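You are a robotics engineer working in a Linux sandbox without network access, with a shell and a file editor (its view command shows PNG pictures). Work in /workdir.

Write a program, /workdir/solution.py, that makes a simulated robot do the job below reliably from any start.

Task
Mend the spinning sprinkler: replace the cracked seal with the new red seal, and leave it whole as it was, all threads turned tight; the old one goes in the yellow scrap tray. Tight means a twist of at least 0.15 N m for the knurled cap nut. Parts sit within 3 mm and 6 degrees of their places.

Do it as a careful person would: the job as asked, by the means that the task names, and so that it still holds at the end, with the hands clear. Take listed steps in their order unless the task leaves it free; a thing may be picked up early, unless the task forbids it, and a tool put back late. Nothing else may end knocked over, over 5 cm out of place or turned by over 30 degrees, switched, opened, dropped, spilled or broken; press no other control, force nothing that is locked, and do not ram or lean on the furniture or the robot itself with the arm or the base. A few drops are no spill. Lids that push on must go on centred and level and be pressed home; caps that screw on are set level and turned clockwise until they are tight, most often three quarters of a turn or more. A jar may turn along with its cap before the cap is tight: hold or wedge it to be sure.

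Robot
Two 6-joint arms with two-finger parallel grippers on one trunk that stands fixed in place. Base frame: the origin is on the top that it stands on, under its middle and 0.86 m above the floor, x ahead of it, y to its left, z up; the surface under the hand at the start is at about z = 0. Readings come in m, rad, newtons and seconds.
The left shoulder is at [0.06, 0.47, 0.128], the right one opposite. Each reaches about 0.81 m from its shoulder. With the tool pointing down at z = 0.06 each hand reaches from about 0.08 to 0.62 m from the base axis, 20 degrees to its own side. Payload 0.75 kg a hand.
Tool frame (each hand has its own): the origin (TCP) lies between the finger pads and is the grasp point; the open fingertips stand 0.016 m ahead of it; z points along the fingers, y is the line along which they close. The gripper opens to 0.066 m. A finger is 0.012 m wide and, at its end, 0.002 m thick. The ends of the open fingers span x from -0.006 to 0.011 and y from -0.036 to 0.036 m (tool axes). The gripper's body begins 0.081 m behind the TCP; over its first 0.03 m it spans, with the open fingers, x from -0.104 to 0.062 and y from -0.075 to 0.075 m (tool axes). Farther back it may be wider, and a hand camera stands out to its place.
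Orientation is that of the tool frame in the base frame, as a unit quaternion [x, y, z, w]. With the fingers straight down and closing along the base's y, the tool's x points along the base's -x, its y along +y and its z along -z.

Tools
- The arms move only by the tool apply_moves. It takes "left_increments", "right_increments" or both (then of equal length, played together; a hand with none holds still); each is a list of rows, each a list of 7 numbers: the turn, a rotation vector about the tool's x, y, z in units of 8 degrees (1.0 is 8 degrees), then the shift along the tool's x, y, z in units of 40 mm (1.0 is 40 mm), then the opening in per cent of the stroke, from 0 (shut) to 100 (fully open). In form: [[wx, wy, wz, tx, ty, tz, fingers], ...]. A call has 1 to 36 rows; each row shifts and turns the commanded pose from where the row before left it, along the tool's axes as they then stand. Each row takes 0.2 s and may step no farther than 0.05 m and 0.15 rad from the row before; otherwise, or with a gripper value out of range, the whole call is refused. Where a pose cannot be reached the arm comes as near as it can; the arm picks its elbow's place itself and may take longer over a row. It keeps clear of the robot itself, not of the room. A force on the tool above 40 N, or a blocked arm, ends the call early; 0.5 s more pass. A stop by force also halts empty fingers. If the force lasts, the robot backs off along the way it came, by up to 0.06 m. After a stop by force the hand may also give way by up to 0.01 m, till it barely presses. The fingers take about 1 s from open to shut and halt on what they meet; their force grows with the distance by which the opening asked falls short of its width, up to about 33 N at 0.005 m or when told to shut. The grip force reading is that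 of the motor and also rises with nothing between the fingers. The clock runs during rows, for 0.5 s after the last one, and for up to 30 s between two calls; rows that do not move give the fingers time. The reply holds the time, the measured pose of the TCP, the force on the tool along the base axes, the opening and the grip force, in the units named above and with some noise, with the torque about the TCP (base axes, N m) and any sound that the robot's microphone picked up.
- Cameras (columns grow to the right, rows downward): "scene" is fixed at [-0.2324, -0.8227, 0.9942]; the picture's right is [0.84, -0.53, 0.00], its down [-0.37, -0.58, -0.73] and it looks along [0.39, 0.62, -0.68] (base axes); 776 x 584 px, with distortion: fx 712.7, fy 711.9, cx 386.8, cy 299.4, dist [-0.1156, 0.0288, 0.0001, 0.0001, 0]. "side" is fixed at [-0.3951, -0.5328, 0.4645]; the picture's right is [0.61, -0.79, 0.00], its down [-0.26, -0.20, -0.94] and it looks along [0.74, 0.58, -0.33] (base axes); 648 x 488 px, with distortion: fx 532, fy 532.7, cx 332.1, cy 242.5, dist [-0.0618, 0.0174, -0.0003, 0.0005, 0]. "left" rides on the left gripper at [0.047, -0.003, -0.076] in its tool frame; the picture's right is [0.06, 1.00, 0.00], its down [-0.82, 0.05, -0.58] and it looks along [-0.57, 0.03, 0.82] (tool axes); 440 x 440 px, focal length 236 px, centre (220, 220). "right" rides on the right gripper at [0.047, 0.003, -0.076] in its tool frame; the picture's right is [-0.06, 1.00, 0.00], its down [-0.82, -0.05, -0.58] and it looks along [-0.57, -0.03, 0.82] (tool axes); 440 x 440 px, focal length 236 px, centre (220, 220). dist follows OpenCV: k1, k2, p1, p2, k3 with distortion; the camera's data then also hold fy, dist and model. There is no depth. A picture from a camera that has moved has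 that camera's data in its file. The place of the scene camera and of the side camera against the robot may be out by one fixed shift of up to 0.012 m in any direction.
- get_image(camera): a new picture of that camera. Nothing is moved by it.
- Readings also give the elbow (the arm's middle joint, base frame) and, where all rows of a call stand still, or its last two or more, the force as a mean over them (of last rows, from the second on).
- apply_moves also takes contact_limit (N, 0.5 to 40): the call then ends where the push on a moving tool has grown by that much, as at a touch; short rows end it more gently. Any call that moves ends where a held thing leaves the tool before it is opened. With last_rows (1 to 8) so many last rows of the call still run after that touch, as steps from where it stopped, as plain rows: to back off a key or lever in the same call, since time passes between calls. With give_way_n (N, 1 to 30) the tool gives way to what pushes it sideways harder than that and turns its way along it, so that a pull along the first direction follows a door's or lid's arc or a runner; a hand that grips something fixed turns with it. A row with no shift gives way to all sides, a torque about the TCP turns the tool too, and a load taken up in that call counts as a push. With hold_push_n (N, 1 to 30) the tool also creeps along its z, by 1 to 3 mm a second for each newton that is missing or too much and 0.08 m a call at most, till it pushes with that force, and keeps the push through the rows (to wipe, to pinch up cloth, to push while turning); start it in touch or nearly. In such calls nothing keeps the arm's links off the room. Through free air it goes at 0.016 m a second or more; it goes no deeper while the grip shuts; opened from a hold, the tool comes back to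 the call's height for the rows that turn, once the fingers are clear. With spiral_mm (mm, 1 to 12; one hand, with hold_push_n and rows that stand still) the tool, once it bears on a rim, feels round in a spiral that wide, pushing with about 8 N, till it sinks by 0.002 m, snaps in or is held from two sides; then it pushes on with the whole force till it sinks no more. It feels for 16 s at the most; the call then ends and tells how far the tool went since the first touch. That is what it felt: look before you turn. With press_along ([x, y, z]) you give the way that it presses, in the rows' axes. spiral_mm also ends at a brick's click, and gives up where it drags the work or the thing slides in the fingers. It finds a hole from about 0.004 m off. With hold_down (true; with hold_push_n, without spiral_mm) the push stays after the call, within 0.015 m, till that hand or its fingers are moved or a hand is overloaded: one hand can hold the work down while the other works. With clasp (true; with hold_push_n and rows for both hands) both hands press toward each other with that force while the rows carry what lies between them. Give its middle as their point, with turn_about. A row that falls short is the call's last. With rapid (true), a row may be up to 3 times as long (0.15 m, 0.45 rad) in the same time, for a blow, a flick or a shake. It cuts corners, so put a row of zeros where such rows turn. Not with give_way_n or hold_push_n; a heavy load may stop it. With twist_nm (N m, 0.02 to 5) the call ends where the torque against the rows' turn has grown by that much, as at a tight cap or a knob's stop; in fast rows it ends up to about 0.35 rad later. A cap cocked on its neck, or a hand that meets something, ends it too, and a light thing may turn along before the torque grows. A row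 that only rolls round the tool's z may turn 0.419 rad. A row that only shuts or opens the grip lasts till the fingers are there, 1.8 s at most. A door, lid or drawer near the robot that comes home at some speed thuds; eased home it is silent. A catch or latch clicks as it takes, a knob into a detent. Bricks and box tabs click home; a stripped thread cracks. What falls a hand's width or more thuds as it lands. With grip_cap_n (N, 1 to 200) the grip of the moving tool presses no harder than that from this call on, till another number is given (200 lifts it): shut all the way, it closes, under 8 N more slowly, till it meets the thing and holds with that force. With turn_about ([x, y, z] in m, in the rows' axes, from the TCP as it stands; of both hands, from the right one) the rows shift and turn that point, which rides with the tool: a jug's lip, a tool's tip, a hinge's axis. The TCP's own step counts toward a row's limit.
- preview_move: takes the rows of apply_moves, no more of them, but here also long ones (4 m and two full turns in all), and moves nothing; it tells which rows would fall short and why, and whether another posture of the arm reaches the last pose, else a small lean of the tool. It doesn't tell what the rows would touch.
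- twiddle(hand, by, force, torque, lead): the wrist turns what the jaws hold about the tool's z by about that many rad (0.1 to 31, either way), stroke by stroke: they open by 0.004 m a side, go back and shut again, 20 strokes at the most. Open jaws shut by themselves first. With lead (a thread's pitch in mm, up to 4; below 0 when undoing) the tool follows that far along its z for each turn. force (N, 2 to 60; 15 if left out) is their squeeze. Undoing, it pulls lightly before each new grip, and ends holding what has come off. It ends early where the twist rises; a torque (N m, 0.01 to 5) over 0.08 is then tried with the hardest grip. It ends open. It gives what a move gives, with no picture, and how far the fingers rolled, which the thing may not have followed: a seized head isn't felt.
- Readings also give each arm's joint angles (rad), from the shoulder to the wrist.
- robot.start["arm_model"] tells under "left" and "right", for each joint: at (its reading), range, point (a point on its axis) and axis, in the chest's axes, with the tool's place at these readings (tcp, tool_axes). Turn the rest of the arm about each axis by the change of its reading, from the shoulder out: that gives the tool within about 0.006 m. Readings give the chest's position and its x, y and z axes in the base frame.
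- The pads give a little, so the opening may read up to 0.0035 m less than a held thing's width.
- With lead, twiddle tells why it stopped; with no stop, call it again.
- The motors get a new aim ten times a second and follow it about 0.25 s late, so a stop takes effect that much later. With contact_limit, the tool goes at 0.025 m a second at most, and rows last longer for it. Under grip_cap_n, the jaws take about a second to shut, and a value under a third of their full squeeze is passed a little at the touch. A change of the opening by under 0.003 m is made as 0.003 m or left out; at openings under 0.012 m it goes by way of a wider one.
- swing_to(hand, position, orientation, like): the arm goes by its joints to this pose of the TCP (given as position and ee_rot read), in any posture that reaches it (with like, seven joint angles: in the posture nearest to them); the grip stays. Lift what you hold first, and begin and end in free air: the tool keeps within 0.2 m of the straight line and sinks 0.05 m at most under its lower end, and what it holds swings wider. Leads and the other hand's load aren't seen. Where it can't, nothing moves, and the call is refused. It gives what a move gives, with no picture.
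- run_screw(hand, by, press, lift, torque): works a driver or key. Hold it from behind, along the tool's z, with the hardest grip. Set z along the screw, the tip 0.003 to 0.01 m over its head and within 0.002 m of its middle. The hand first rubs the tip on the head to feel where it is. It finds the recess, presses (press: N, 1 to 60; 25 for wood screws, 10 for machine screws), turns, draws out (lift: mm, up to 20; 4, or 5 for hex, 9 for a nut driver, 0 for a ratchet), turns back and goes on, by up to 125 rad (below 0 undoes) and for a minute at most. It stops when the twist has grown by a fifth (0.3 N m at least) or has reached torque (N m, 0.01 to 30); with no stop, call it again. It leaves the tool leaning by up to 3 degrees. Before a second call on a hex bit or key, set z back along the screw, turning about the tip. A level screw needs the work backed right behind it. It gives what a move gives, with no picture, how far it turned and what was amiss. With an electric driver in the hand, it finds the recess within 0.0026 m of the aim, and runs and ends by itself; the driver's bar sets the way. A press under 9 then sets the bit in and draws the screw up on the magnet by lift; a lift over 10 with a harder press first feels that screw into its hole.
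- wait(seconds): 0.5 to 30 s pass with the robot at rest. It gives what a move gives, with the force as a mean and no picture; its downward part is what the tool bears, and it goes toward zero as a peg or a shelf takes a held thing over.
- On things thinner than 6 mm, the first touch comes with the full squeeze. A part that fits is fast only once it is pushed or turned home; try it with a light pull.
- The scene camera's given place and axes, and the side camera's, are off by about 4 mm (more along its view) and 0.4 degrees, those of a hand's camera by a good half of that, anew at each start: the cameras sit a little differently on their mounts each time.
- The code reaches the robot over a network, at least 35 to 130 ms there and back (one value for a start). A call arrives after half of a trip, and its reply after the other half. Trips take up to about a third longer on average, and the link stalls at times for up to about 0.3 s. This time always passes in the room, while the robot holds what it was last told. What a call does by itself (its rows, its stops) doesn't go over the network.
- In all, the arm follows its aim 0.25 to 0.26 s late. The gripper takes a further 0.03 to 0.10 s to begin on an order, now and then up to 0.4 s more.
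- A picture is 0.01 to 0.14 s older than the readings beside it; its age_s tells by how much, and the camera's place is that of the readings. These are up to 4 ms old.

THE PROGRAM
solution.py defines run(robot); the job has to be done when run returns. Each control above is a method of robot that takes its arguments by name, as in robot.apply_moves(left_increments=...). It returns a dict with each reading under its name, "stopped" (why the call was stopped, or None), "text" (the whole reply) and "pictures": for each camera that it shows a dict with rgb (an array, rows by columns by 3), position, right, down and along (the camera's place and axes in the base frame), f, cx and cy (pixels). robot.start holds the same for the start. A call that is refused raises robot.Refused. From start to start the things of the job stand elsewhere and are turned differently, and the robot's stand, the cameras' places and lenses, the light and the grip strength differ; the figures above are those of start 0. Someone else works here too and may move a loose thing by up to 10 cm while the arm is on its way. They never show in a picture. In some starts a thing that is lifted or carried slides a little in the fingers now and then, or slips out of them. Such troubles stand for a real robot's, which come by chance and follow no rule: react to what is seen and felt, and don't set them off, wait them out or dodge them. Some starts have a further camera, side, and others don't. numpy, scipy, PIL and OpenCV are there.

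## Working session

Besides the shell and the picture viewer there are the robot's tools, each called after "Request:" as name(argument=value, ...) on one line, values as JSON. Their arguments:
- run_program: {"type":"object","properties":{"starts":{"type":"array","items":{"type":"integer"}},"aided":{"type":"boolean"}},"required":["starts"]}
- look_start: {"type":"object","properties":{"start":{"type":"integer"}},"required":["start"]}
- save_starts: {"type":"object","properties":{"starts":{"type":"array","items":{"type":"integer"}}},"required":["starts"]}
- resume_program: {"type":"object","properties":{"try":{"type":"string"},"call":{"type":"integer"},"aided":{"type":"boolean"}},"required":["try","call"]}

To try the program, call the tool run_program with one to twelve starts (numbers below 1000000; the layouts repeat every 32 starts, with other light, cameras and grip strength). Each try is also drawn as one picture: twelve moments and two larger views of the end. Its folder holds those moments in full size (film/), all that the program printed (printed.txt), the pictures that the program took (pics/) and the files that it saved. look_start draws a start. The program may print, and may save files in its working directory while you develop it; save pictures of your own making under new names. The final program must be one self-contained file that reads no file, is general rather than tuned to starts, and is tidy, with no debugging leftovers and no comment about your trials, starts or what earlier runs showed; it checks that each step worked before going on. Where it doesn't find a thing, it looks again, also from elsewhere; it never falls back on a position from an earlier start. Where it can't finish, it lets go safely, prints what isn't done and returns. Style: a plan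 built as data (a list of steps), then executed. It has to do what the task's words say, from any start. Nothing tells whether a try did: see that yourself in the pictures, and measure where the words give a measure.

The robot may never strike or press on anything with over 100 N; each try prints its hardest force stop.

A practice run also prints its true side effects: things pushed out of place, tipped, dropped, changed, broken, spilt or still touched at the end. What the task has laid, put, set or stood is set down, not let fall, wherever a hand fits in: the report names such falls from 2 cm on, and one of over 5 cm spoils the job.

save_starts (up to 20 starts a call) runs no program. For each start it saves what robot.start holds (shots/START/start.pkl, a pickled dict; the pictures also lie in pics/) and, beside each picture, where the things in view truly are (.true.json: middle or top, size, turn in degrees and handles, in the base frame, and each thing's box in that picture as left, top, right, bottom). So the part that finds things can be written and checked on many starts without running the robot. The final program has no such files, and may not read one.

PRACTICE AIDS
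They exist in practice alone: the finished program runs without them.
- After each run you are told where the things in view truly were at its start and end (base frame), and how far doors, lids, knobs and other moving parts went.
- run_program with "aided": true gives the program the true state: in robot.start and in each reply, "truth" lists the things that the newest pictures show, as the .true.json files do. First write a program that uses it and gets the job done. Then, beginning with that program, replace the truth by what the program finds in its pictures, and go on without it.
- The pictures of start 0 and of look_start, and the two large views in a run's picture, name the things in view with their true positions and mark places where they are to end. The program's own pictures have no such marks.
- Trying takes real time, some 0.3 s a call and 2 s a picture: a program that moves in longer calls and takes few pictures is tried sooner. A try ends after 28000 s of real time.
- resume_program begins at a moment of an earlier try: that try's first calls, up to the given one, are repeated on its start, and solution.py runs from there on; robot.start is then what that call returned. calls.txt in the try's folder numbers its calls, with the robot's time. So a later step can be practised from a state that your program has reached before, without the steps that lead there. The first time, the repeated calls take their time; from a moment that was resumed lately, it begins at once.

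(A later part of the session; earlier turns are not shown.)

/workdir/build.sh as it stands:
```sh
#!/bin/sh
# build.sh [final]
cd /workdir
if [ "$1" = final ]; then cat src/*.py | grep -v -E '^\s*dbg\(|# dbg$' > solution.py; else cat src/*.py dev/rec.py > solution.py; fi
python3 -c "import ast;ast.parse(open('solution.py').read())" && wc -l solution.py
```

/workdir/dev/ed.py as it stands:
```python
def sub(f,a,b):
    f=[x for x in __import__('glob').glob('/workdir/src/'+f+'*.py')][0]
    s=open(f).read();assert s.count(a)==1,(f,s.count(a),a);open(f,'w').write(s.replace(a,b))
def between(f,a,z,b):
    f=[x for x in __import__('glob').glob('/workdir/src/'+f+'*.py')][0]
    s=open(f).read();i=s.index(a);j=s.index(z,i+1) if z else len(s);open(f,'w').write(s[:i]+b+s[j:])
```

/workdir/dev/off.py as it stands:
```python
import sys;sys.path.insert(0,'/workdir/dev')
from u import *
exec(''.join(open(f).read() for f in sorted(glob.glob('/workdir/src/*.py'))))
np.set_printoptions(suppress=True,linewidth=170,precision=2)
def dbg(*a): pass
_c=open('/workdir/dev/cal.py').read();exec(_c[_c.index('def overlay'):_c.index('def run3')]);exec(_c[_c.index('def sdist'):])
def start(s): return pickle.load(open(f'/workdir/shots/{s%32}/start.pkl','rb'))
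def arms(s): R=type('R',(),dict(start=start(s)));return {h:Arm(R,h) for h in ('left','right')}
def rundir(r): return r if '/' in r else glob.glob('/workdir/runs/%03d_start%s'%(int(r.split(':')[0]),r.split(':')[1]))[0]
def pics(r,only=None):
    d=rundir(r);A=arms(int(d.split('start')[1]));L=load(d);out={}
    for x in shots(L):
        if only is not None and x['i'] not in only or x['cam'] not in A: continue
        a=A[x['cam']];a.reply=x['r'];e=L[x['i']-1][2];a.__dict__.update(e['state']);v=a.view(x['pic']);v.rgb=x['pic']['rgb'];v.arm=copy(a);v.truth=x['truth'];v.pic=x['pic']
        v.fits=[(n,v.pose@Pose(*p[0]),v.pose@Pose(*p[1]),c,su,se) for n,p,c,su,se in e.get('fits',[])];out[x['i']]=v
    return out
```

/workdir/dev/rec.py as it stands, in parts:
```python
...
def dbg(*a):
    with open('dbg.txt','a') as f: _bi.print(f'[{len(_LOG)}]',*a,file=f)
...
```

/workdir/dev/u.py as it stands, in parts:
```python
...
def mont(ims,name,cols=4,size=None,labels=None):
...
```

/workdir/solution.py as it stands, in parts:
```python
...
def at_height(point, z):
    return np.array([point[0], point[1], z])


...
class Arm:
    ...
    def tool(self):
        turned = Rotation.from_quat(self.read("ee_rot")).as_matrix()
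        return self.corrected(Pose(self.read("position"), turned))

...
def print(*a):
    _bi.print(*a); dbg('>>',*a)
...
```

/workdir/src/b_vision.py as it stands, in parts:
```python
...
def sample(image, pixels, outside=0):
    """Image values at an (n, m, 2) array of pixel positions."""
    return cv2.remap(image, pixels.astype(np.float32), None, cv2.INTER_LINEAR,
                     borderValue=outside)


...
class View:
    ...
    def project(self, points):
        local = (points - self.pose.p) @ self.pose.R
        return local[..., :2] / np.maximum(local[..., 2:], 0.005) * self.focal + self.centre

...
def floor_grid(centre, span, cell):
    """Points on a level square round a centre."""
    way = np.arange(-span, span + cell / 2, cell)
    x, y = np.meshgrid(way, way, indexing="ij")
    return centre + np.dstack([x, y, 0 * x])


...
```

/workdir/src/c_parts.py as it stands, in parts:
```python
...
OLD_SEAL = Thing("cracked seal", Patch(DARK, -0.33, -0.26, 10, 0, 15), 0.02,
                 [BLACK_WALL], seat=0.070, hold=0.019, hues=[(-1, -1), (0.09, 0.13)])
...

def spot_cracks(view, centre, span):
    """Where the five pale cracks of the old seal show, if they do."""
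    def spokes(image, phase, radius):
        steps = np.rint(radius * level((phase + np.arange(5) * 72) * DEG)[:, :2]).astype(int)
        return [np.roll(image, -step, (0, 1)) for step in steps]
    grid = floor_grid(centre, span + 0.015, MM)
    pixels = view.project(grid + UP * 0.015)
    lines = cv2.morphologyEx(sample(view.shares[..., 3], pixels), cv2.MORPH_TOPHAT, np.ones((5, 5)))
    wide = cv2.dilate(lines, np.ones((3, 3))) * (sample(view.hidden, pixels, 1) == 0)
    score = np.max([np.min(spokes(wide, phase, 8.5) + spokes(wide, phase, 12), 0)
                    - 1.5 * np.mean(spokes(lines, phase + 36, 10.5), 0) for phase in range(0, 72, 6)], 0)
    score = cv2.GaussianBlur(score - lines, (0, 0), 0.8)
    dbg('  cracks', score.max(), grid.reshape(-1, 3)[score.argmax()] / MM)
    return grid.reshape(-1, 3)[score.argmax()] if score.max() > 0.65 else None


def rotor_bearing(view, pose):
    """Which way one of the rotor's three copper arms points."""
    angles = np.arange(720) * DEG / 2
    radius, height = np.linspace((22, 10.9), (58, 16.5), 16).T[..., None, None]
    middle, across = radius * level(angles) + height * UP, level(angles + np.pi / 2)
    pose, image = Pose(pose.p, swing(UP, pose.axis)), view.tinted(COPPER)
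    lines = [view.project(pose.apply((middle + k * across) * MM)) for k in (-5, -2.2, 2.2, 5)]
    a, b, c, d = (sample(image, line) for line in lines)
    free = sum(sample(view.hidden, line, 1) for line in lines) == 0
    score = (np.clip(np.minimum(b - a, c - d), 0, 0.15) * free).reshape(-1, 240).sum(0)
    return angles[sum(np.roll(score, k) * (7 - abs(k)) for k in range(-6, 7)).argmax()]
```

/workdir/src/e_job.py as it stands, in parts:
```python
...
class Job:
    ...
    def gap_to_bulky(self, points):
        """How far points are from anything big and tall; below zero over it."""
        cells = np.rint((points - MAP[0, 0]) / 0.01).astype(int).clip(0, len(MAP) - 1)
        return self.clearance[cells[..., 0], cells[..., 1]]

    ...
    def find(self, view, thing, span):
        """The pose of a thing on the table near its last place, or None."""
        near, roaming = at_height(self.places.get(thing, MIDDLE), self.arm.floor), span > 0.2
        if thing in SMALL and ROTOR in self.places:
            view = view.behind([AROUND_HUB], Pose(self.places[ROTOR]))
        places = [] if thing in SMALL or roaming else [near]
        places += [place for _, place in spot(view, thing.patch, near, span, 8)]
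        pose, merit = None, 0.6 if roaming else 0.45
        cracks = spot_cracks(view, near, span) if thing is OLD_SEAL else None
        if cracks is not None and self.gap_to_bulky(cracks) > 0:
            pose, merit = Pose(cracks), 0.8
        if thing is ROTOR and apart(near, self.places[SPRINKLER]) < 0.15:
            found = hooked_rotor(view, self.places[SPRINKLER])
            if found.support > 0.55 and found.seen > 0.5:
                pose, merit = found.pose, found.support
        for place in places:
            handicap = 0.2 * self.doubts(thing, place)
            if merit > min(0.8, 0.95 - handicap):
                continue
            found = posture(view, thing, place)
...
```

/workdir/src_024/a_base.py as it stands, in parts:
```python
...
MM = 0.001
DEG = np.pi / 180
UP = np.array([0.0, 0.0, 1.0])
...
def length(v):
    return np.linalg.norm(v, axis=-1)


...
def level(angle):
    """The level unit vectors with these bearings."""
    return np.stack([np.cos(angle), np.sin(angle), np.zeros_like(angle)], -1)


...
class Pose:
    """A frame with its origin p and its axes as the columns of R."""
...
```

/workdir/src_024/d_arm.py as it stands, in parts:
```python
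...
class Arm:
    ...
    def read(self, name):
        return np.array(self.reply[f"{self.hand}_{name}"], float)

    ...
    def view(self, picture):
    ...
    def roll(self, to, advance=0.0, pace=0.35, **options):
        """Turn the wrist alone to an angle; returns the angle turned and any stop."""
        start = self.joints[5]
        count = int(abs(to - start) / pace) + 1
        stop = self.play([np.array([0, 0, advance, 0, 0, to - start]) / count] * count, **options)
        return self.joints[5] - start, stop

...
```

```bash
cd /workdir && cat > /tmp/e.py <<'E'
exec(open('dev/ed.py').read())
between('c','def spot_cracks','def rotor_bearing','''def cracked_face(image, free):
    """How clearly five pale cracks meet at each millimetre of a view from above."""
    def spokes(layer, phase, radius):
        steps = np.rint(radius * level((phase + np.arange(5) * 72) * DEG)[:, :2]).astype(int)
        return [np.roll(layer, -step, (0, 1)) for step in steps]
    lines = cv2.morphologyEx(image.mean(2), cv2.MORPH_TOPHAT, np.ones((5, 5)))
    wide = cv2.dilate(lines, np.ones((3, 3))) * free
    score = np.max([np.min(spokes(wide, phase, 8.5) + spokes(wide, phase, 12), 0)
                    - 1.5 * np.mean(spokes(lines, phase + 36, 10.5), 0)
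                    for phase in range(0, 72, 6)], 0)
    return cv2.GaussianBlur(score - lines, (0, 0), 0.8)


def plain_face(image, free):
    """How clearly an evenly grey ring round a dark bore lies at each millimetre."""
    def moments(inner, outer):
        kernel = np.float32((radius >= inner) & (radius <= outer))
        return [cv2.filter2D(image ** power, -1, kernel / kernel.sum()) for power in (1, 2)]

    def unlike_face(mean, square):
        return np.sqrt(np.abs(square - 2 * mean * face + face ** 2).sum(2))
    radius = length(floor_grid(np.zeros(3), 19, 1))
    face, square = moments(8, 12)
    contrast = np.minimum((face - moments(0, 4.5)[0]).mean(2), unlike_face(*moments(15.5, 18)))
    grey = (face.max(2) < 12) & (np.ptp(face, axis=2) < 1.4)
    return contrast / (unlike_face(face, square) + 0.1) * grey * cv2.erode(free, np.ones((25, 25)))


def spot_old_seal(view, centre, span):
    """Where the old seal, which is as dark as the table, shows one of its faces, or None."""
    grid = floor_grid(centre, span + 0.015, MM)
    pixels = view.project(grid + UP * 0.015)
    image, free = sample(view.root, pixels), 1 - sample(view.hidden, pixels, 1)
    score = np.maximum(cracked_face(image, free) / 0.65, plain_face(image, free) / 4.5)
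    dbg('  cracks', score.max(), grid.reshape(-1, 3)[score.argmax()] / MM)
    return grid.reshape(-1, 3)[score.argmax()] if score.max() > 1 else None


''')
sub('e','''        cracks = spot_cracks(view, near, span) if thing is OLD_SEAL else None
        if cracks is not None and self.gap_to_bulky(cracks) > 0:
            pose, merit = Pose(cracks), 0.8
''','''        face = spot_old_seal(view, near, span) if thing is OLD_SEAL else None
        if face is not None and self.gap_to_bulky(face) > 0:
            pose, merit = Pose(face), 0.8
''')
E
python3 /tmp/e.py; cat inj.sh dev/inject.py; grep -n "SEED\|COUNT\|KINDS" runs/025_start14/*.py 2>/dev/null | head; ls runs/025_start14
```

```text
#!/bin/sh
# inj.sh SEED COUNT kind,kind
cd /workdir; ./build.sh; echo "SEED=$1;COUNT=$2;KINDS='$3'.split(',')" >> solution.py; cat dev/inject.py >> solution.py


# development only: lets parts go in mid-carry to exercise the recovery
_INJ=dict(left=None,todo=None)
_close=Job.close_on
def _close2(s,part):
    _close(s,part)
    key=part.name+('-off' if part in s.stack else '-on')
    _INJ['key']=key;_INJ['left']=_INJ['todo'].get(key)
Job.close_on=_close2
_ga=_Rec.__getattr__
def _ga2(s,name):
    f=_ga(s,name)
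    if _INJ['todo'] is None:
        r=np.random.default_rng(int(abs(sum(s.start['left_position'])+sum(s.start['right_position']))*1e4)+SEED)
        _INJ['todo']={k:r.uniform(0.04,0.35) for k in r.choice(KINDS,COUNT,replace=False)};dbg('INJECT',_INJ['todo'])
    if name!='apply_moves': return f
    def g(**k):
        n=[a for a in k if a.endswith('increments')][0];rows=k[n]
        if _INJ['left'] is not None and rows[0][6]==0:
            for i,row in enumerate(rows):
                _INJ['left']-=length(np.array(row[3:6]))*0.04*(len(rows)>5)
                if _INJ['left']<0:
                    _INJ['left']=None;_INJ['todo'].pop(_INJ['key'])
                    f(**{n:rows[:i+1]+[[0]*6+[50]]*2});r=dict(f(**{n:[[0]*7]*2}));r['stopped']='injected drop '+_INJ['key']+str(np.round(r[n.split('_')[0]+'_position'],2));return r
        elif rows[0][6]>0: _INJ['left']=None
        return f(**k)
    return g
_Rec.__getattr__=_ga2
1653:SEED=3;COUNT=2;KINDS='red seal-on,cracked seal-off,rotor-on,cap nut-on'.split(',')
1668:        r=np.random.default_rng(int(abs(sum(s.start['left_position'])+sum(s.start['right_position']))*1e4)+SEED)
1669:        _INJ['todo']={k:r.uniform(0.07,0.22) for k in r.choice(KINDS,COUNT,replace=False)};dbg('INJECT',_INJ['todo'])
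calls.txt
dbg.txt
film
film.png
log.pkl
pics
printed.txt
solution.py
```

```bash
cd /workdir && grep -n "spot_old_seal\|spot_cracks\|BRASS\|does not come down" src/*.py; ./inj.sh 5 1 "cracked seal-off" && sed -i 's/r.uniform(0.04,0.35)/r.uniform(0.09,0.2)/' solution.py && cat > /tmp/t.py <<'E'
exec(open('/workdir/dev/off.py').read())
import time
for i,v in pics('25:14',[165,168,171,173,176]).items():
    t=time.time();print(i,spot_old_seal(v,at_height(v.tool.p,v.arm.floor),0.45),round(time.time()-t,2))
for i,v in pics('25:19',[369,474]).items():
    t=time.time();print(i,spot_old_seal(v,at_height(v.tool.p,v.arm.floor),0.45),round(time.time()-t,2))
E
python3 /tmp/t.py
```

```text
src/b_vision.py:7:BRASS = (0.25, 0.75, -1, 0.01)
src/c_parts.py:44:NUT = Thing("cap nut", Patch(BRASS, 0.17, 0.26, 12, 0, 14), 0.02,
src/c_parts.py:155:def spot_old_seal(view, centre, span):
src/e_job.py:208:        face = spot_old_seal(view, near, span) if thing is OLD_SEAL else None
src/e_job.py:642:            raise Setback("the cap nut does not come down on its thread")
1680 solution.py
165 [ 0.26 -0.1   0.  ] 1.14
168 [ 0.26 -0.1   0.  ] 1.12
171 [ 0.27 -0.11  0.  ] 1.2
173 [ 0.26 -0.1   0.  ] 1.18
176 [ 0.26 -0.1  -0.  ] 1.23
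369 None 1.31
474 [ 0.09 -0.11 -0.  ] 1.2
```

Request:
run_program(starts=[14,33,36,39,41,43], aided=true)

```text
start 14: the program ran to its end; ended at 778 s after 402 calls; force stops 0; side effects: sp worn was dropped, not set down; picture: runs/026_start14/film.png
truly, at the start (base frame, m): sprinkler foot middle [0.282, -0.01, 0.073], turned -89.0 degrees; red seal middle [0.208, 0.142, 0.011], turned -62.0 degrees; sprinkler rotor middle [0.269, -0.009, 0.125], turned -89.0 degrees; knurled cap nut middle [0.277, -0.01, 0.149], turned -89.0 degrees; cracked seal middle [0.277, -0.01, 0.077], turned -89.0 degrees; yellow scrap tray top [0.224, -0.254, 0.004], turned -112.0 degrees; yellow scrap tray middle [0.224, -0.254, 0.014], turned -112.0 degrees; spares dish middle [0.208, 0.142, 0.004], turned -62.0 degrees; sprinkler leaflet middle [0.608, -0.211, 0.133], turned -96.0 degrees
truly, at the end (base frame, m): sprinkler foot middle [0.278, -0.013, 0.073], turned -86.0 degrees; red seal middle [0.208, 0.142, 0.011], turned -62.0 degrees; sprinkler rotor middle [0.337, -0.443, 0.041], turned -136.0 degrees; knurled cap nut middle [0.062, -0.22, 0.013], turned -165.0 degrees; cracked seal middle [0.311, -0.221, 0.013], turned -117.0 degrees; yellow scrap tray top [0.224, -0.254, 0.004], turned -112.0 degrees; yellow scrap tray middle [0.224, -0.254, 0.014], turned -112.0 degrees; spares dish middle [0.208, 0.142, 0.004], turned -62.0 degrees; sprinkler leaflet middle [0.608, -0.211, 0.133], turned -96.0 degrees
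put the cracked seal in the scrap tray: the right arm was stopped: stopped in row 15 (right hand): the held thing left the tool; the commanded pose is now the measured one
put the cracked seal in the scrap tray: the right arm was stopped: injected drop cracked seal-off[ 0.27 -0.04  0.24]
put the cracked seal in the scrap tray: the cracked seal is no longer where it was
put the cracked seal in the scrap tray: the cracked seal is no longer where it was
put the cracked seal in the scrap tray: the cracked seal is nowhere to be seen
put the cracked seal in the scrap tray: the cracked seal is no longer where it was
Not done: put the cracked seal in the scrap tray; have the cap nut ready; fit the red seal; put the rotor back; turn the rotor as it was; screw the cap nut tight; look the sprinkler over

start 33: the program ran to its end; ended at 881 s after 427 calls; force stops 0; side effects: sp worn was dropped, not set down; picture: runs/026_start33/film.png
truly, at the start (base frame, m): sprinkler foot middle [0.204, -0.055, 0.073], turned -91.0 degrees; red seal middle [0.104, 0.095, 0.011], turned -83.0 degrees; sprinkler rotor middle [0.191, -0.053, 0.125], turned -91.0 degrees; knurled cap nut middle [0.199, -0.055, 0.149], turned -91.0 degrees; cracked seal middle [0.199, -0.055, 0.077], turned -91.0 degrees; sprinkler leaflet middle [0.469, -0.332, 0.133], turned -75.0 degrees; spares dish middle [0.104, 0.095, 0.004], turned -83.0 degrees; yellow scrap tray middle [0.204, -0.224, 0.014], turned -59.0 degrees
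truly, at the end (base frame, m): sprinkler foot middle [0.204, -0.055, 0.073], turned -91.0 degrees; red seal middle [0.104, 0.095, 0.011], turned -83.0 degrees; sprinkler rotor middle [-0.007, -0.229, 0.041], turned 0.0 degrees; knurled cap nut middle [0.271, -0.371, 0.013], turned -129.0 degrees; cracked seal middle [0.078, -0.19, 0.014], turned -14.0 degrees; yellow scrap tray top [0.204, -0.225, 0.004], turned -58.0 degrees; sprinkler leaflet middle [0.469, -0.332, 0.133], turned -75.0 degrees; yellow scrap tray middle [0.204, -0.225, 0.014], turned -58.0 degrees
put the cracked seal in the scrap tray: the right arm was stopped: injected drop cracked seal-off[ 0.2  -0.08  0.24]
put the cracked seal in the scrap tray: the cracked seal is no longer where it was
put the cracked seal in the scrap tray: the cracked seal is nowhere to be seen
put the cracked seal in the scrap tray: the cracked seal is no longer where it was
put the cracked seal in the scrap tray: the cracked seal is nowhere to be seen
put the cracked seal in the scrap tray: the cracked seal is no longer where it was
Not done: put the cracked seal in the scrap tray; have the cap nut ready; fit the red seal; put the rotor back; turn the rotor as it was; screw the cap nut tight; look the sprinkler over

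start 36: the program ran to its end; ended at 649 s after 434 calls; force stops 0; side effects: sp worn was dropped, not set down; picture: runs/026_start36/film.png
truly, at the start (base frame, m): sprinkler foot middle [0.33, -0.039, 0.073], turned -105.0 degrees; red seal middle [0.145, 0.05, 0.011], turned -116.0 degrees; sprinkler rotor middle [0.318, -0.034, 0.125], turned -105.0 degrees; knurled cap nut middle [0.325, -0.037, 0.149], turned -105.0 degrees; cracked seal middle [0.325, -0.037, 0.077], turned -105.0 degrees; yellow scrap tray top [0.229, -0.224, 0.004], turned -116.0 degrees; yellow scrap tray middle [0.229, -0.224, 0.014], turned -116.0 degrees; spares dish middle [0.145, 0.05, 0.004], turned -116.0 degrees; sprinkler leaflet middle [0.611, -0.139, 0.133], turned -91.0 degrees
truly, at the end (base frame, m): sprinkler foot middle [0.331, -0.038, 0.073], turned -104.0 degrees; red seal middle [0.326, -0.037, 0.077], turned -146.0 degrees; sprinkler rotor middle [0.318, -0.033, 0.125], turned -104.0 degrees; knurled cap nut middle [0.325, -0.037, 0.149], turned 73.0 degrees; cracked seal middle [0.241, -0.27, 0.018], turned -55.0 degrees; yellow scrap tray top [0.228, -0.225, 0.004], turned -116.0 degrees; yellow scrap tray middle [0.228, -0.225, 0.014], turned -116.0 degrees
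put the cracked seal in the scrap tray: the right arm was stopped: injected drop cracked seal-off[ 0.29 -0.09  0.24]
The sprinkler is mended.

start 39: the program ran to its end; ended at 787 s after 527 calls; force stops 0; side effects: none; picture: runs/026_start39/film.png
truly, at the start (base frame, m): sprinkler foot middle [0.193, -0.045, 0.073], turned -81.0 degrees; red seal middle [0.191, 0.155, 0.011], turned -55.0 degrees; sprinkler rotor middle [0.18, -0.046, 0.125], turned -81.0 degrees; knurled cap nut middle [0.188, -0.046, 0.149], turned -81.0 degrees; cracked seal middle [0.188, -0.046, 0.077], turned -81.0 degrees; yellow scrap tray top [0.227, -0.238, 0.004], turned -74.0 degrees; sprinkler leaflet middle [0.459, -0.275, 0.133], turned -84.0 degrees; spares dish middle [0.191, 0.155, 0.004], turned -55.0 degrees; yellow scrap tray middle [0.227, -0.238, 0.014], turned -74.0 degrees
truly, at the end (base frame, m): sprinkler foot middle [0.195, -0.046, 0.073], turned -82.0 degrees; red seal middle [0.189, -0.046, 0.077], turned -60.0 degrees; sprinkler rotor middle [0.181, -0.046, 0.125], turned -82.0 degrees; knurled cap nut middle [0.189, -0.046, 0.149], turned 115.0 degrees; cracked seal middle [0.225, -0.235, 0.011], turned 54.0 degrees; yellow scrap tray top [0.227, -0.237, 0.004], turned -74.0 degrees; sprinkler leaflet middle [0.46, -0.275, 0.133], turned -84.0 degrees; yellow scrap tray middle [0.227, -0.237, 0.014], turned -74.0 degrees; spares dish middle [0.192, 0.155, 0.004], turned -55.0 degrees
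put the cracked seal in the scrap tray: the right arm was stopped: injected drop cracked seal-off[ 0.2  -0.12  0.23]
put the cracked seal in the scrap tray: the cracked seal sits askew in the fingers
The sprinkler is mended.

start 41: the program ran to its end; ended at 473 s after 272 calls; force stops 4, the hardest at 51 N; side effects: sp worn was dropped, not set down; picture: runs/026_start41/film.png
truly, at the start (base frame, m): sprinkler foot middle [0.304, 0.022, 0.073], turned -84.0 degrees; red seal middle [0.085, 0.098, 0.011], turned -94.0 degrees; sprinkler rotor middle [0.29, 0.022, 0.125], turned -84.0 degrees; knurled cap nut middle [0.298, 0.021, 0.149], turned -84.0 degrees; cracked seal middle [0.298, 0.021, 0.077], turned -84.0 degrees; yellow scrap tray top [0.106, -0.185, 0.004], turned -110.0 degrees; yellow scrap tray middle [0.106, -0.185, 0.014], turned -110.0 degrees; spares dish middle [0.085, 0.098, 0.004], turned -94.0 degrees; sprinkler leaflet middle [0.491, -0.358, 0.133], turned -76.0 degrees
truly, at the end (base frame, m): sprinkler foot middle [0.304, 0.022, 0.073], turned -84.0 degrees; red seal middle [0.085, 0.098, 0.011], turned -94.0 degrees; sprinkler rotor middle [0.272, 0.294, 0.041], turned -59.0 degrees; knurled cap nut middle [0.107, 0.233, 0.013], turned -180.0 degrees; cracked seal middle [0.265, -0.015, 0.028], turned -62.0 degrees; yellow scrap tray top [0.106, -0.185, 0.004], turned -110.0 degrees; sprinkler leaflet middle [0.491, -0.358, 0.133], turned -76.0 degrees; yellow scrap tray middle [0.106, -0.185, 0.014], turned -110.0 degrees
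put the cracked seal in the scrap tray: the right arm was stopped: injected drop cracked seal-off[ 0.26 -0.    0.24]
put the cracked seal in the scrap tray: the fingers missed the cracked seal
put the cracked seal in the scrap tray: the right arm was stopped: stopped in row 3 (right hand): the force on the tool passed its limit at 47 N (the readings are from after the stop); the commanded pose is now the measured one
put the cracked seal in the scrap tray: the right arm was stopped: stopped in row 3 (right hand): the force on the tool passed its limit at 51 N (the readings are from after the stop); the commanded pose is now the measured one
put the cracked seal in the scrap tray: the right arm was stopped: stopped in row 3 (right hand): the force on the tool passed its limit at 48 N (the readings are from after the stop); the commanded pose is now the measured one
put the cracked seal in the scrap tray: the right arm was stopped: stopped in row 3 (right hand): the force on the tool passed its limit at 49 N (the readings are from after the stop); the commanded pose is now the measured one
Not done: put the cracked seal in the scrap tray; have the cap nut ready; fit the red seal; put the rotor back; turn the rotor as it was; screw the cap nut tight; look the sprinkler over

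start 43: the program ran to its end; ended at 803 s after 410 calls; force stops 0; side effects: sp worn was dropped, not set down; picture: runs/026_start43/film.png
truly, at the start (base frame, m): sprinkler foot middle [0.179, -0.034, 0.073], turned -80.0 degrees; red seal middle [0.206, 0.159, 0.011], turned -116.0 degrees; sprinkler rotor middle [0.166, -0.035, 0.125], turned -80.0 degrees; knurled cap nut middle [0.174, -0.035, 0.149], turned -80.0 degrees; cracked seal middle [0.174, -0.035, 0.077], turned -80.0 degrees; yellow scrap tray top [0.163, -0.243, 0.004], turned -62.0 degrees; yellow scrap tray middle [0.163, -0.243, 0.014], turned -62.0 degrees; sprinkler leaflet middle [0.603, -0.248, 0.133], turned -95.0 degrees
truly, at the end (base frame, m): sprinkler foot middle [0.179, -0.034, 0.073], turned -80.0 degrees; red seal middle [0.206, 0.159, 0.011], turned -116.0 degrees; sprinkler rotor middle [-0.023, -0.21, 0.041], turned -166.0 degrees; knurled cap nut middle [0.343, -0.171, 0.013], turned -179.0 degrees; cracked seal middle [0.314, -0.167, 0.014], turned -35.0 degrees; yellow scrap tray top [0.163, -0.243, 0.004], turned -62.0 degrees; yellow scrap tray middle [0.163, -0.243, 0.014], turned -62.0 degrees; spares dish middle [0.206, 0.159, 0.004], turned -116.0 degrees; sprinkler leaflet middle [0.603, -0.248, 0.133], turned -95.0 degrees
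put the cracked seal in the scrap tray: the right arm was stopped: injected drop cracked seal-off[ 0.17 -0.06  0.24]
put the cracked seal in the scrap tray: the cracked seal is no longer where it was
put the cracked seal in the scrap tray: the cracked seal is no longer where it was
put the cracked seal in the scrap tray: the cracked seal is nowhere to be seen
put the cracked seal in the scrap tray: the cracked seal is no longer where it was
put the cracked seal in the scrap tray: the cracked seal is no longer where it was
Not done: put the cracked seal in the scrap tray; have the cap nut ready; fit the red seal; put the rotor back; turn the rotor as it was; screw the cap nut tight; look the sprinkler over
```

```bash
cd /workdir && cat > dev/oldviews.py <<'E'
exec(open('/workdir/dev/off.py').read())
ims=[];lab=[]
for r in sys.argv[1:]:
    P=pics(r);got=[]
    for i,v in P.items():
        t=[k for k in v.truth or [] if k['name']=='cracked seal']
        if not t or t[0]['centre'][2]>0.04: continue
        c=np.array(t[0]['centre']);px=v.project(c)
        if (px<30).any() or (px>410).any() or v.hidden[int(px[1]),int(px[0])]: continue
        x,y=px.astype(int);im=cv2.copyMakeBorder(v.rgb,45,45,45,45,0)[y:y+90,x:x+90]
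        got.append((length(c-v.pose.p),i,im,t[0]['tilt']))
    got.sort(key=lambda g:g[:2]);sel=[got[int(k)] for k in np.linspace(0,len(got)*0.8,6)]
    print(r,len(got),[(g[1],int(g[0]*1000),g[3]) for g in sel])
    ims+=[g[2] for g in sel];lab+=[f'{r}:{g[1]}' for g in sel]
mont(ims,'v.png',6,(225,225),lab)
E
python3 dev/oldviews.py 26:14 26:33 26:43 26:41 26:39
```

```text
26:14 36 [(397, 128, 149), (209, 314, 149), (251, 348, 149), (340, 371, 149), (267, 377, 149), (364, 501, 149)]
26:33 33 [(416, 328, 90), (166, 363, 90), (334, 366, 90), (338, 376, 90), (264, 453, 90), (357, 584, 90)]
26:43 41 [(183, 161, 90), (365, 319, 90), (168, 359, 90), (361, 379, 90), (177, 386, 90), (264, 469, 90)]
26:41 27 [(250, 170, 25), (163, 289, 25), (262, 295, 25), (226, 301, 25), (197, 351, 25), (212, 416, 25)]
26:39 20 [(225, 102, 0), (170, 134, 0), (246, 313, 0), (164, 317, 0), (155, 339, 0), (162, 382, 0)]
```

View /workdir/v.png

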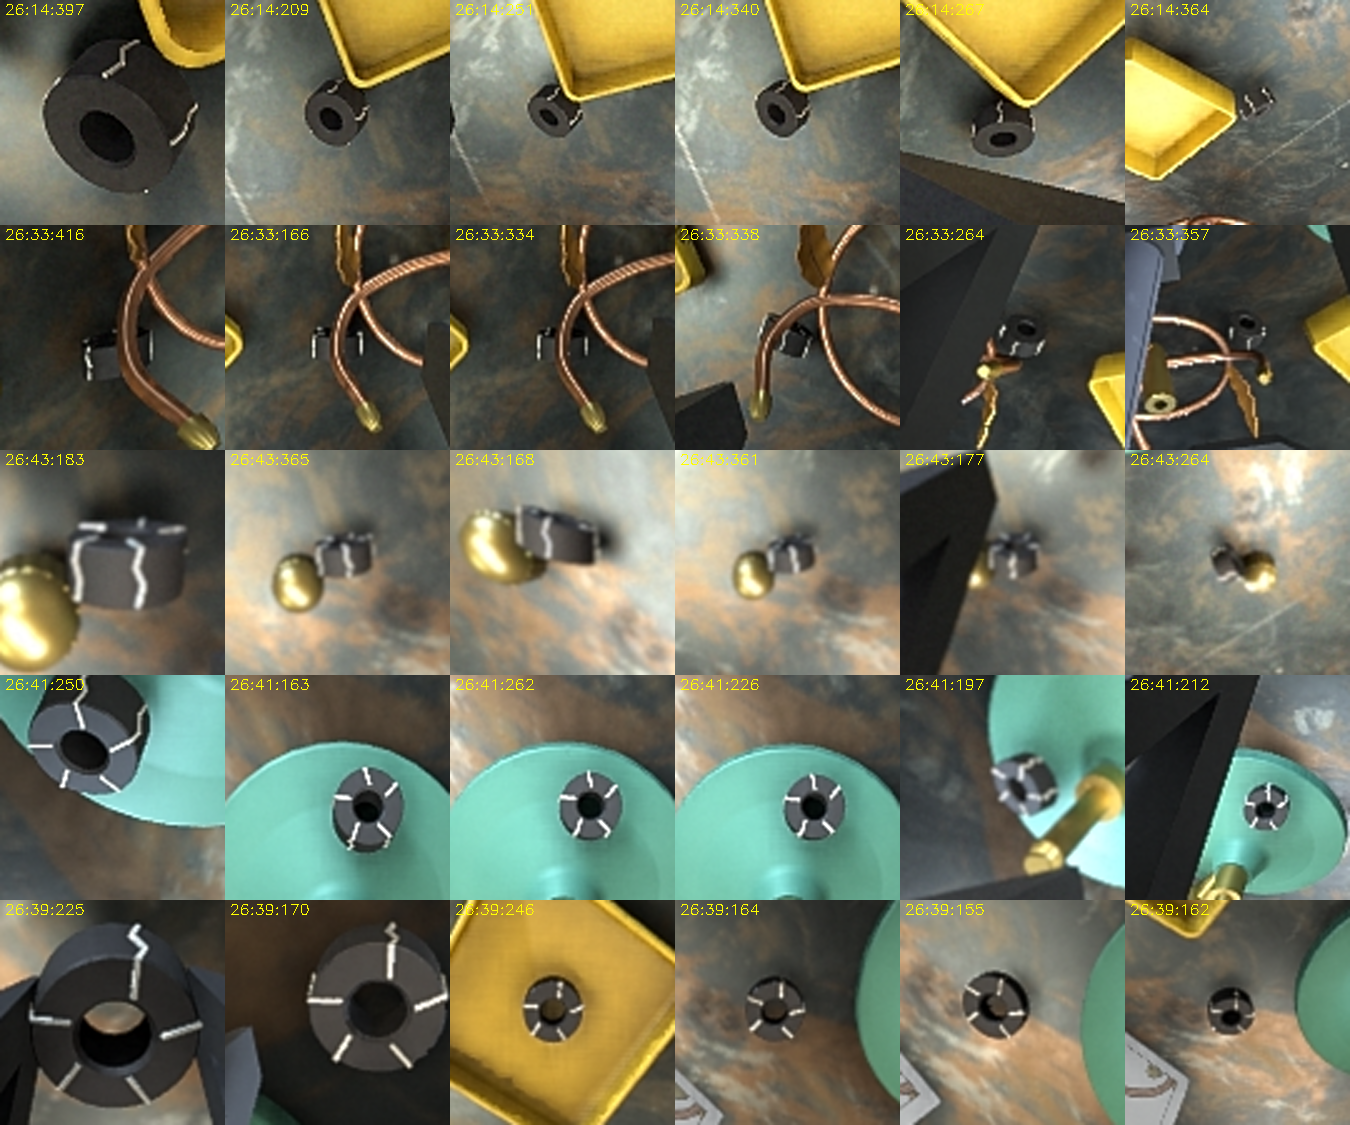

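```bash
cd /workdir && ./build.sh && grep -c INJ solution.py; mkdir -p src_026 && cp src/*.py src_026/
```

```text
1680 solution.py
0
```

Request:
run_program(starts=[64,65,66,67,68,69,70,71,72,73,74,75], aided=true)

```text
start 64: the program ran to its end; ended at 649 s after 431 calls; force stops 0; side effects: none; picture: runs/027_start64/film.png
truly, at the start (base frame, m): sprinkler foot middle [0.227, -0.047, 0.073], turned -63.0 degrees; red seal middle [0.211, 0.13, 0.011], turned -109.0 degrees; sprinkler rotor middle [0.214, -0.052, 0.125], turned -63.0 degrees; knurled cap nut middle [0.222, -0.05, 0.149], turned -63.0 degrees; cracked seal middle [0.222, -0.05, 0.077], turned -63.0 degrees; yellow scrap tray top [0.262, -0.247, 0.004], turned -47.0 degrees; spares dish middle [0.211, 0.13, 0.004], turned -109.0 degrees; yellow scrap tray middle [0.262, -0.247, 0.014], turned -47.0 degrees; sprinkler leaflet middle [0.606, -0.229, 0.133], turned -105.0 degrees
truly, at the end (base frame, m): sprinkler foot middle [0.227, -0.047, 0.073], turned -63.0 degrees; red seal middle [0.222, -0.05, 0.077], turned -129.0 degrees; sprinkler rotor middle [0.214, -0.051, 0.125], turned -64.0 degrees; knurled cap nut middle [0.222, -0.049, 0.149], turned -136.0 degrees; cracked seal middle [0.261, -0.246, 0.011], turned -94.0 degrees; yellow scrap tray top [0.263, -0.247, 0.004], turned -47.0 degrees; yellow scrap tray middle [0.263, -0.247, 0.014], turned -47.0 degrees; spares dish middle [0.21, 0.13, 0.004], turned -109.0 degrees; sprinkler leaflet middle [0.606, -0.229, 0.133], turned -105.0 degrees
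The sprinkler is mended.

start 65: the program ran to its end; ended at 1049 s after 650 calls; force stops 1, the hardest at 40 N; side effects: none; picture: runs/027_start65/film.png
truly, at the start (base frame, m): sprinkler foot middle [0.204, -0.055, 0.073], turned -91.0 degrees; red seal middle [0.104, 0.095, 0.011], turned -83.0 degrees; sprinkler rotor middle [0.191, -0.053, 0.125], turned -91.0 degrees; knurled cap nut middle [0.199, -0.055, 0.149], turned -91.0 degrees; cracked seal middle [0.199, -0.055, 0.077], turned -91.0 degrees; yellow scrap tray top [0.204, -0.224, 0.004], turned -59.0 degrees; sprinkler leaflet middle [0.469, -0.332, 0.133], turned -75.0 degrees; yellow scrap tray middle [0.204, -0.224, 0.014], turned -59.0 degrees; spares dish middle [0.104, 0.095, 0.004], turned -83.0 degrees
truly, at the end (base frame, m): sprinkler foot middle [0.204, -0.056, 0.073], turned -89.0 degrees; red seal middle [0.198, -0.056, 0.077], turned -77.0 degrees; sprinkler rotor middle [0.19, -0.057, 0.125], turned -70.0 degrees; knurled cap nut middle [0.404, -0.108, 0.013], turned 67.0 degrees; cracked seal middle [0.204, -0.223, 0.011], turned -95.0 degrees; yellow scrap tray top [0.204, -0.224, 0.004], turned -59.0 degrees; sprinkler leaflet middle [0.498, -0.34, 0.133], turned -81.0 degrees; yellow scrap tray middle [0.204, -0.224, 0.014], turned -59.0 degrees
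unscrew the cap nut and set it aside: the right arm was stopped: stopped in row 5 (right hand): the held thing left the tool; the commanded pose is now the measured one
unscrew the cap nut and set it aside: the hand is not over the spindle
put the rotor back: the rotor is no longer where it was
screw the cap nut tight: the right arm was stopped: stopped in row 6 (right hand): the held thing left the tool; the commanded pose is now the measured one
screw the cap nut tight: row 1 steps farther than a row can; nothing moved
screw the cap nut tight: the sprinkler is no longer where it was
screw the cap nut tight: the fingers missed the cap nut
screw the cap nut tight: the right arm was stopped: stopped in row 2 (right hand): the force on the tool passed its limit at 40 N (the readings are from after the stop); the commanded pose is now the measured one
screw the cap nut tight: the fingers do not get down beside the cap nut
Not done: screw the cap nut tight; look the sprinkler over

start 66: the program ran to its end; ended at 625 s after 420 calls; force stops 0; side effects: none; picture: runs/027_start66/film.png
truly, at the start (base frame, m): sprinkler foot middle [0.144, -0.047, 0.073], turned -84.0 degrees; red seal middle [0.208, 0.166, 0.011], turned -78.0 degrees; sprinkler rotor middle [0.13, -0.047, 0.125], turned -84.0 degrees; knurled cap nut middle [0.138, -0.047, 0.149], turned -84.0 degrees; cracked seal middle [0.138, -0.047, 0.077], turned -84.0 degrees; yellow scrap tray top [0.258, -0.253, 0.004], turned -93.0 degrees; sprinkler leaflet middle [0.441, -0.157, 0.133], turned -92.0 degrees; yellow scrap tray middle [0.258, -0.253, 0.014], turned -93.0 degrees
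truly, at the end (base frame, m): sprinkler foot middle [0.142, -0.045, 0.073], turned -86.0 degrees; red seal middle [0.136, -0.045, 0.077], turned -75.0 degrees; sprinkler rotor middle [0.128, -0.044, 0.125], turned -86.0 degrees; knurled cap nut middle [0.136, -0.046, 0.149], turned -167.0 degrees; cracked seal middle [0.255, -0.253, 0.011], turned 22.0 degrees; yellow scrap tray top [0.258, -0.253, 0.004], turned -93.0 degrees; yellow scrap tray middle [0.258, -0.253, 0.014], turned -93.0 degrees; sprinkler leaflet middle [0.441, -0.157, 0.133], turned -92.0 degrees; spares dish middle [0.208, 0.166, 0.004], turned -78.0 degrees
The sprinkler is mended.

start 67: the program ran to its end; ended at 648 s after 427 calls; force stops 0; side effects: none; picture: runs/027_start67/film.png
truly, at the start (base frame, m): sprinkler foot middle [0.192, -0.023, 0.073], turned -94.0 degrees; red seal middle [0.154, 0.151, 0.011], turned -106.0 degrees; sprinkler rotor middle [0.178, -0.02, 0.125], turned -94.0 degrees; knurled cap nut middle [0.186, -0.022, 0.149], turned -94.0 degrees; cracked seal middle [0.186, -0.022, 0.077], turned -94.0 degrees; yellow scrap tray top [0.222, -0.249, 0.004], turned -109.0 degrees; sprinkler leaflet middle [0.464, -0.111, 0.133], turned -84.0 degrees; yellow scrap tray middle [0.222, -0.249, 0.014], turned -109.0 degrees; spares dish middle [0.154, 0.151, 0.004], turned -106.0 degrees
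truly, at the end (base frame, m): sprinkler foot middle [0.191, -0.023, 0.073], turned -93.0 degrees; red seal middle [0.185, -0.023, 0.077], turned -101.0 degrees; sprinkler rotor middle [0.177, -0.021, 0.125], turned -92.0 degrees; knurled cap nut middle [0.185, -0.023, 0.149], turned -146.0 degrees; cracked seal middle [0.216, -0.248, 0.011], turned -101.0 degrees; yellow scrap tray top [0.223, -0.249, 0.004], turned -109.0 degrees; yellow scrap tray middle [0.223, -0.249, 0.014], turned -109.0 degrees; spares dish middle [0.155, 0.151, 0.004], turned -106.0 degrees; sprinkler leaflet middle [0.464, -0.111, 0.133], turned -84.0 degrees
The sprinkler is mended.

start 68: the program ran to its end; ended at 646 s after 429 calls; force stops 0; side effects: none; picture: runs/027_start68/film.png
truly, at the start (base frame, m): sprinkler foot middle [0.33, -0.039, 0.073], turned -105.0 degrees; red seal middle [0.145, 0.05, 0.011], turned -116.0 degrees; sprinkler rotor middle [0.318, -0.034, 0.125], turned -105.0 degrees; knurled cap nut middle [0.325, -0.037, 0.149], turned -105.0 degrees; cracked seal middle [0.325, -0.037, 0.077], turned -105.0 degrees; yellow scrap tray top [0.229, -0.224, 0.004], turned -116.0 degrees; yellow scrap tray middle [0.229, -0.224, 0.014], turned -116.0 degrees; spares dish middle [0.145, 0.05, 0.004], turned -116.0 degrees; sprinkler leaflet middle [0.611, -0.139, 0.133], turned -91.0 degrees
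truly, at the end (base frame, m): sprinkler foot middle [0.33, -0.039, 0.073], turned -104.0 degrees; red seal middle [0.325, -0.037, 0.077], turned -145.0 degrees; sprinkler rotor middle [0.318, -0.034, 0.125], turned -104.0 degrees; knurled cap nut middle [0.325, -0.038, 0.149], turned 175.0 degrees; cracked seal middle [0.227, -0.225, 0.011], turned -101.0 degrees; yellow scrap tray top [0.229, -0.224, 0.004], turned -116.0 degrees; yellow scrap tray middle [0.229, -0.224, 0.014], turned -116.0 degrees
The sprinkler is mended.

start 69: the program ran to its end; ended at 681 s after 441 calls; force stops 0; side effects: none; picture: runs/027_start69/film.png
truly, at the start (base frame, m): sprinkler foot middle [0.172, -0.038, 0.073], turned -81.0 degrees; red seal middle [0.154, 0.169, 0.011], turned -70.0 degrees; sprinkler rotor middle [0.159, -0.038, 0.125], turned -81.0 degrees; knurled cap nut middle [0.167, -0.039, 0.149], turned -81.0 degrees; cracked seal middle [0.167, -0.039, 0.077], turned -81.0 degrees; yellow scrap tray top [0.16, -0.2, 0.004], turned -92.0 degrees; sprinkler leaflet middle [0.502, -0.149, 0.133], turned -111.0 degrees; yellow scrap tray middle [0.16, -0.2, 0.014], turned -92.0 degrees
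truly, at the end (base frame, m): sprinkler foot middle [0.172, -0.038, 0.073], turned -81.0 degrees; red seal middle [0.167, -0.039, 0.077], turned -55.0 degrees; sprinkler rotor middle [0.159, -0.038, 0.125], turned -81.0 degrees; knurled cap nut middle [0.167, -0.039, 0.149], turned -138.0 degrees; cracked seal middle [0.158, -0.2, 0.011], turned -87.0 degrees; yellow scrap tray top [0.16, -0.2, 0.004], turned -92.0 degrees; yellow scrap tray middle [0.16, -0.2, 0.014], turned -92.0 degrees; spares dish middle [0.155, 0.169, 0.004], turned -70.0 degrees; sprinkler leaflet middle [0.502, -0.149, 0.133], turned -111.0 degrees
The sprinkler is mended.

start 70: the program ran to its end; ended at 719 s after 490 calls; force stops 0; side effects: none; picture: runs/027_start70/film.png
truly, at the start (base frame, m): sprinkler foot middle [0.175, -0.053, 0.073], turned -74.0 degrees; red seal middle [0.228, 0.131, 0.011], turned -90.0 degrees; sprinkler rotor middle [0.162, -0.056, 0.125], turned -74.0 degrees; knurled cap nut middle [0.17, -0.055, 0.149], turned -74.0 degrees; cracked seal middle [0.17, -0.055, 0.077], turned -74.0 degrees; yellow scrap tray top [0.175, -0.267, 0.004], turned -54.0 degrees; sprinkler leaflet middle [0.438, -0.153, 0.133], turned -103.0 degrees; yellow scrap tray middle [0.175, -0.267, 0.014], turned -54.0 degrees
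truly, at the end (base frame, m): sprinkler foot middle [0.175, -0.054, 0.073], turned -75.0 degrees; red seal middle [0.17, -0.055, 0.077], turned -122.0 degrees; sprinkler rotor middle [0.162, -0.055, 0.125], turned -74.0 degrees; knurled cap nut middle [0.17, -0.055, 0.149], turned -150.0 degrees; cracked seal middle [0.172, -0.264, 0.011], turned -86.0 degrees; yellow scrap tray top [0.175, -0.266, 0.004], turned -54.0 degrees; yellow scrap tray middle [0.175, -0.266, 0.014], turned -54.0 degrees; sprinkler leaflet middle [0.438, -0.153, 0.133], turned -103.0 degrees; spares dish middle [0.227, 0.131, 0.004], turned -90.0 degrees
put the rotor back: the rotor is no longer where it was
The sprinkler is mended.

start 71: the program ran to its end; ended at 699 s after 472 calls; force stops 0; side effects: none; picture: runs/027_start71/film.png
truly, at the start (base frame, m): sprinkler foot middle [0.193, -0.045, 0.073], turned -81.0 degrees; red seal middle [0.191, 0.155, 0.011], turned -55.0 degrees; sprinkler rotor middle [0.18, -0.046, 0.125], turned -81.0 degrees; knurled cap nut middle [0.188, -0.046, 0.149], turned -81.0 degrees; cracked seal middle [0.188, -0.046, 0.077], turned -81.0 degrees; yellow scrap tray top [0.227, -0.238, 0.004], turned -74.0 degrees; sprinkler leaflet middle [0.459, -0.275, 0.133], turned -84.0 degrees; yellow scrap tray middle [0.227, -0.238, 0.014], turned -74.0 degrees; spares dish middle [0.191, 0.155, 0.004], turned -55.0 degrees
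truly, at the end (base frame, m): sprinkler foot middle [0.193, -0.045, 0.073], turned -81.0 degrees; red seal middle [0.188, -0.046, 0.077], turned -49.0 degrees; sprinkler rotor middle [0.18, -0.045, 0.125], turned -79.0 degrees; knurled cap nut middle [0.188, -0.046, 0.149], turned 177.0 degrees; cracked seal middle [0.224, -0.235, 0.011], turned -87.0 degrees; yellow scrap tray top [0.227, -0.238, 0.004], turned -74.0 degrees; sprinkler leaflet middle [0.459, -0.275, 0.133], turned -84.0 degrees; yellow scrap tray middle [0.227, -0.238, 0.014], turned -74.0 degrees; spares dish middle [0.191, 0.155, 0.004], turned -55.0 degrees
The sprinkler is mended.

start 72: the program ran to its end; ended at 748 s after 505 calls; force stops 0; side effects: none; picture: runs/027_start72/film.png
truly, at the start (base frame, m): sprinkler foot middle [0.341, -0.043, 0.073], turned -88.0 degrees; red seal middle [0.04, 0.128, 0.011], turned -115.0 degrees; sprinkler rotor middle [0.327, -0.042, 0.125], turned -88.0 degrees; knurled cap nut middle [0.336, -0.043, 0.149], turned -88.0 degrees; cracked seal middle [0.336, -0.043, 0.077], turned -88.0 degrees; yellow scrap tray top [0.307, -0.236, 0.004], turned -76.0 degrees; yellow scrap tray middle [0.307, -0.236, 0.014], turned -76.0 degrees; sprinkler leaflet middle [0.591, -0.221, 0.133], turned -101.0 degrees; spares dish middle [0.04, 0.128, 0.004], turned -115.0 degrees
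truly, at the end (base frame, m): sprinkler foot middle [0.338, -0.044, 0.073], turned -85.0 degrees; red seal middle [0.333, -0.044, 0.077], turned -63.0 degrees; sprinkler rotor middle [0.325, -0.043, 0.125], turned -86.0 degrees; knurled cap nut middle [0.333, -0.045, 0.149], turned 139.0 degrees; cracked seal middle [0.308, -0.235, 0.011], turned -97.0 degrees; yellow scrap tray top [0.307, -0.236, 0.004], turned -76.0 degrees; yellow scrap tray middle [0.307, -0.236, 0.014], turned -76.0 degrees; sprinkler leaflet middle [0.591, -0.221, 0.133], turned -101.0 degrees
put the cracked seal in the scrap tray: the right arm was stopped: stopped in row 8 (right hand): the held thing left the tool; the commanded pose is now the measured one
The sprinkler is mended.

start 73: the program ran to its end; ended at 708 s after 454 calls; force stops 0; side effects: none; picture: runs/027_start73/film.png
truly, at the start (base frame, m): sprinkler foot middle [0.304, 0.022, 0.073], turned -84.0 degrees; red seal middle [0.085, 0.098, 0.011], turned -94.0 degrees; sprinkler rotor middle [0.29, 0.022, 0.125], turned -84.0 degrees; knurled cap nut middle [0.298, 0.021, 0.149], turned -84.0 degrees; cracked seal middle [0.298, 0.021, 0.077], turned -84.0 degrees; yellow scrap tray top [0.106, -0.185, 0.004], turned -110.0 degrees; sprinkler leaflet middle [0.491, -0.358, 0.133], turned -76.0 degrees; yellow scrap tray middle [0.106, -0.185, 0.014], turned -110.0 degrees; spares dish middle [0.085, 0.098, 0.004], turned -94.0 degrees
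truly, at the end (base frame, m): sprinkler foot middle [0.302, 0.022, 0.073], turned -88.0 degrees; red seal middle [0.296, 0.021, 0.077], turned -121.0 degrees; sprinkler rotor middle [0.288, 0.023, 0.125], turned -88.0 degrees; knurled cap nut middle [0.296, 0.021, 0.149], turned -164.0 degrees; cracked seal middle [0.105, -0.185, 0.011], turned -61.0 degrees; yellow scrap tray top [0.106, -0.184, 0.004], turned -110.0 degrees; sprinkler leaflet middle [0.491, -0.358, 0.133], turned -76.0 degrees; yellow scrap tray middle [0.106, -0.184, 0.014], turned -110.0 degrees
The sprinkler is mended.

start 74: the program ran to its end; ended at 650 s after 437 calls; force stops 0; side effects: none; picture: runs/027_start74/film.png
truly, at the start (base frame, m): sprinkler foot middle [0.158, -0.092, 0.073], turned -93.0 degrees; red seal middle [0.24, 0.083, 0.011], turned -57.0 degrees; sprinkler rotor middle [0.145, -0.089, 0.125], turned -93.0 degrees; knurled cap nut middle [0.152, -0.091, 0.149], turned -93.0 degrees; cracked seal middle [0.152, -0.091, 0.077], turned -93.0 degrees; yellow scrap tray top [0.222, -0.27, 0.004], turned -111.0 degrees; yellow scrap tray middle [0.222, -0.27, 0.014], turned -111.0 degrees; sprinkler leaflet middle [0.61, -0.227, 0.133], turned -96.0 degrees
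truly, at the end (base frame, m): sprinkler foot middle [0.158, -0.092, 0.073], turned -93.0 degrees; red seal middle [0.153, -0.092, 0.077], turned -65.0 degrees; sprinkler rotor middle [0.145, -0.089, 0.125], turned -94.0 degrees; knurled cap nut middle [0.152, -0.091, 0.149], turned -171.0 degrees; cracked seal middle [0.22, -0.27, 0.011], turned -109.0 degrees; yellow scrap tray top [0.222, -0.269, 0.004], turned -111.0 degrees; yellow scrap tray middle [0.222, -0.269, 0.014], turned -111.0 degrees; spares dish middle [0.249, 0.087, 0.004], turned -58.0 degrees; sprinkler leaflet middle [0.61, -0.227, 0.133], turned -96.0 degrees
The sprinkler is mended.

start 75: the program ran to its end; ended at 644 s after 439 calls; force stops 0; side effects: none; picture: runs/027_start75/film.png
truly, at the start (base frame, m): sprinkler foot middle [0.179, -0.034, 0.073], turned -80.0 degrees; red seal middle [0.206, 0.159, 0.011], turned -116.0 degrees; sprinkler rotor middle [0.166, -0.035, 0.125], turned -80.0 degrees; knurled cap nut middle [0.174, -0.035, 0.149], turned -80.0 degrees; cracked seal middle [0.174, -0.035, 0.077], turned -80.0 degrees; yellow scrap tray top [0.163, -0.243, 0.004], turned -62.0 degrees; spares dish middle [0.206, 0.159, 0.004], turned -116.0 degrees; yellow scrap tray middle [0.163, -0.243, 0.014], turned -62.0 degrees; sprinkler leaflet middle [0.603, -0.248, 0.133], turned -95.0 degrees
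truly, at the end (base frame, m): sprinkler foot middle [0.18, -0.035, 0.073], turned -81.0 degrees; red seal middle [0.175, -0.036, 0.077], turned -110.0 degrees; sprinkler rotor middle [0.166, -0.036, 0.125], turned -80.0 degrees; knurled cap nut middle [0.175, -0.036, 0.149], turned 179.0 degrees; cracked seal middle [0.164, -0.24, 0.011], turned -87.0 degrees; yellow scrap tray top [0.164, -0.243, 0.004], turned -62.0 degrees; yellow scrap tray middle [0.164, -0.243, 0.014], turned -62.0 degrees; spares dish middle [0.206, 0.159, 0.004], turned -116.0 degrees; sprinkler leaflet middle [0.603, -0.248, 0.133], turned -95.0 degrees
The sprinkler is mended.
```

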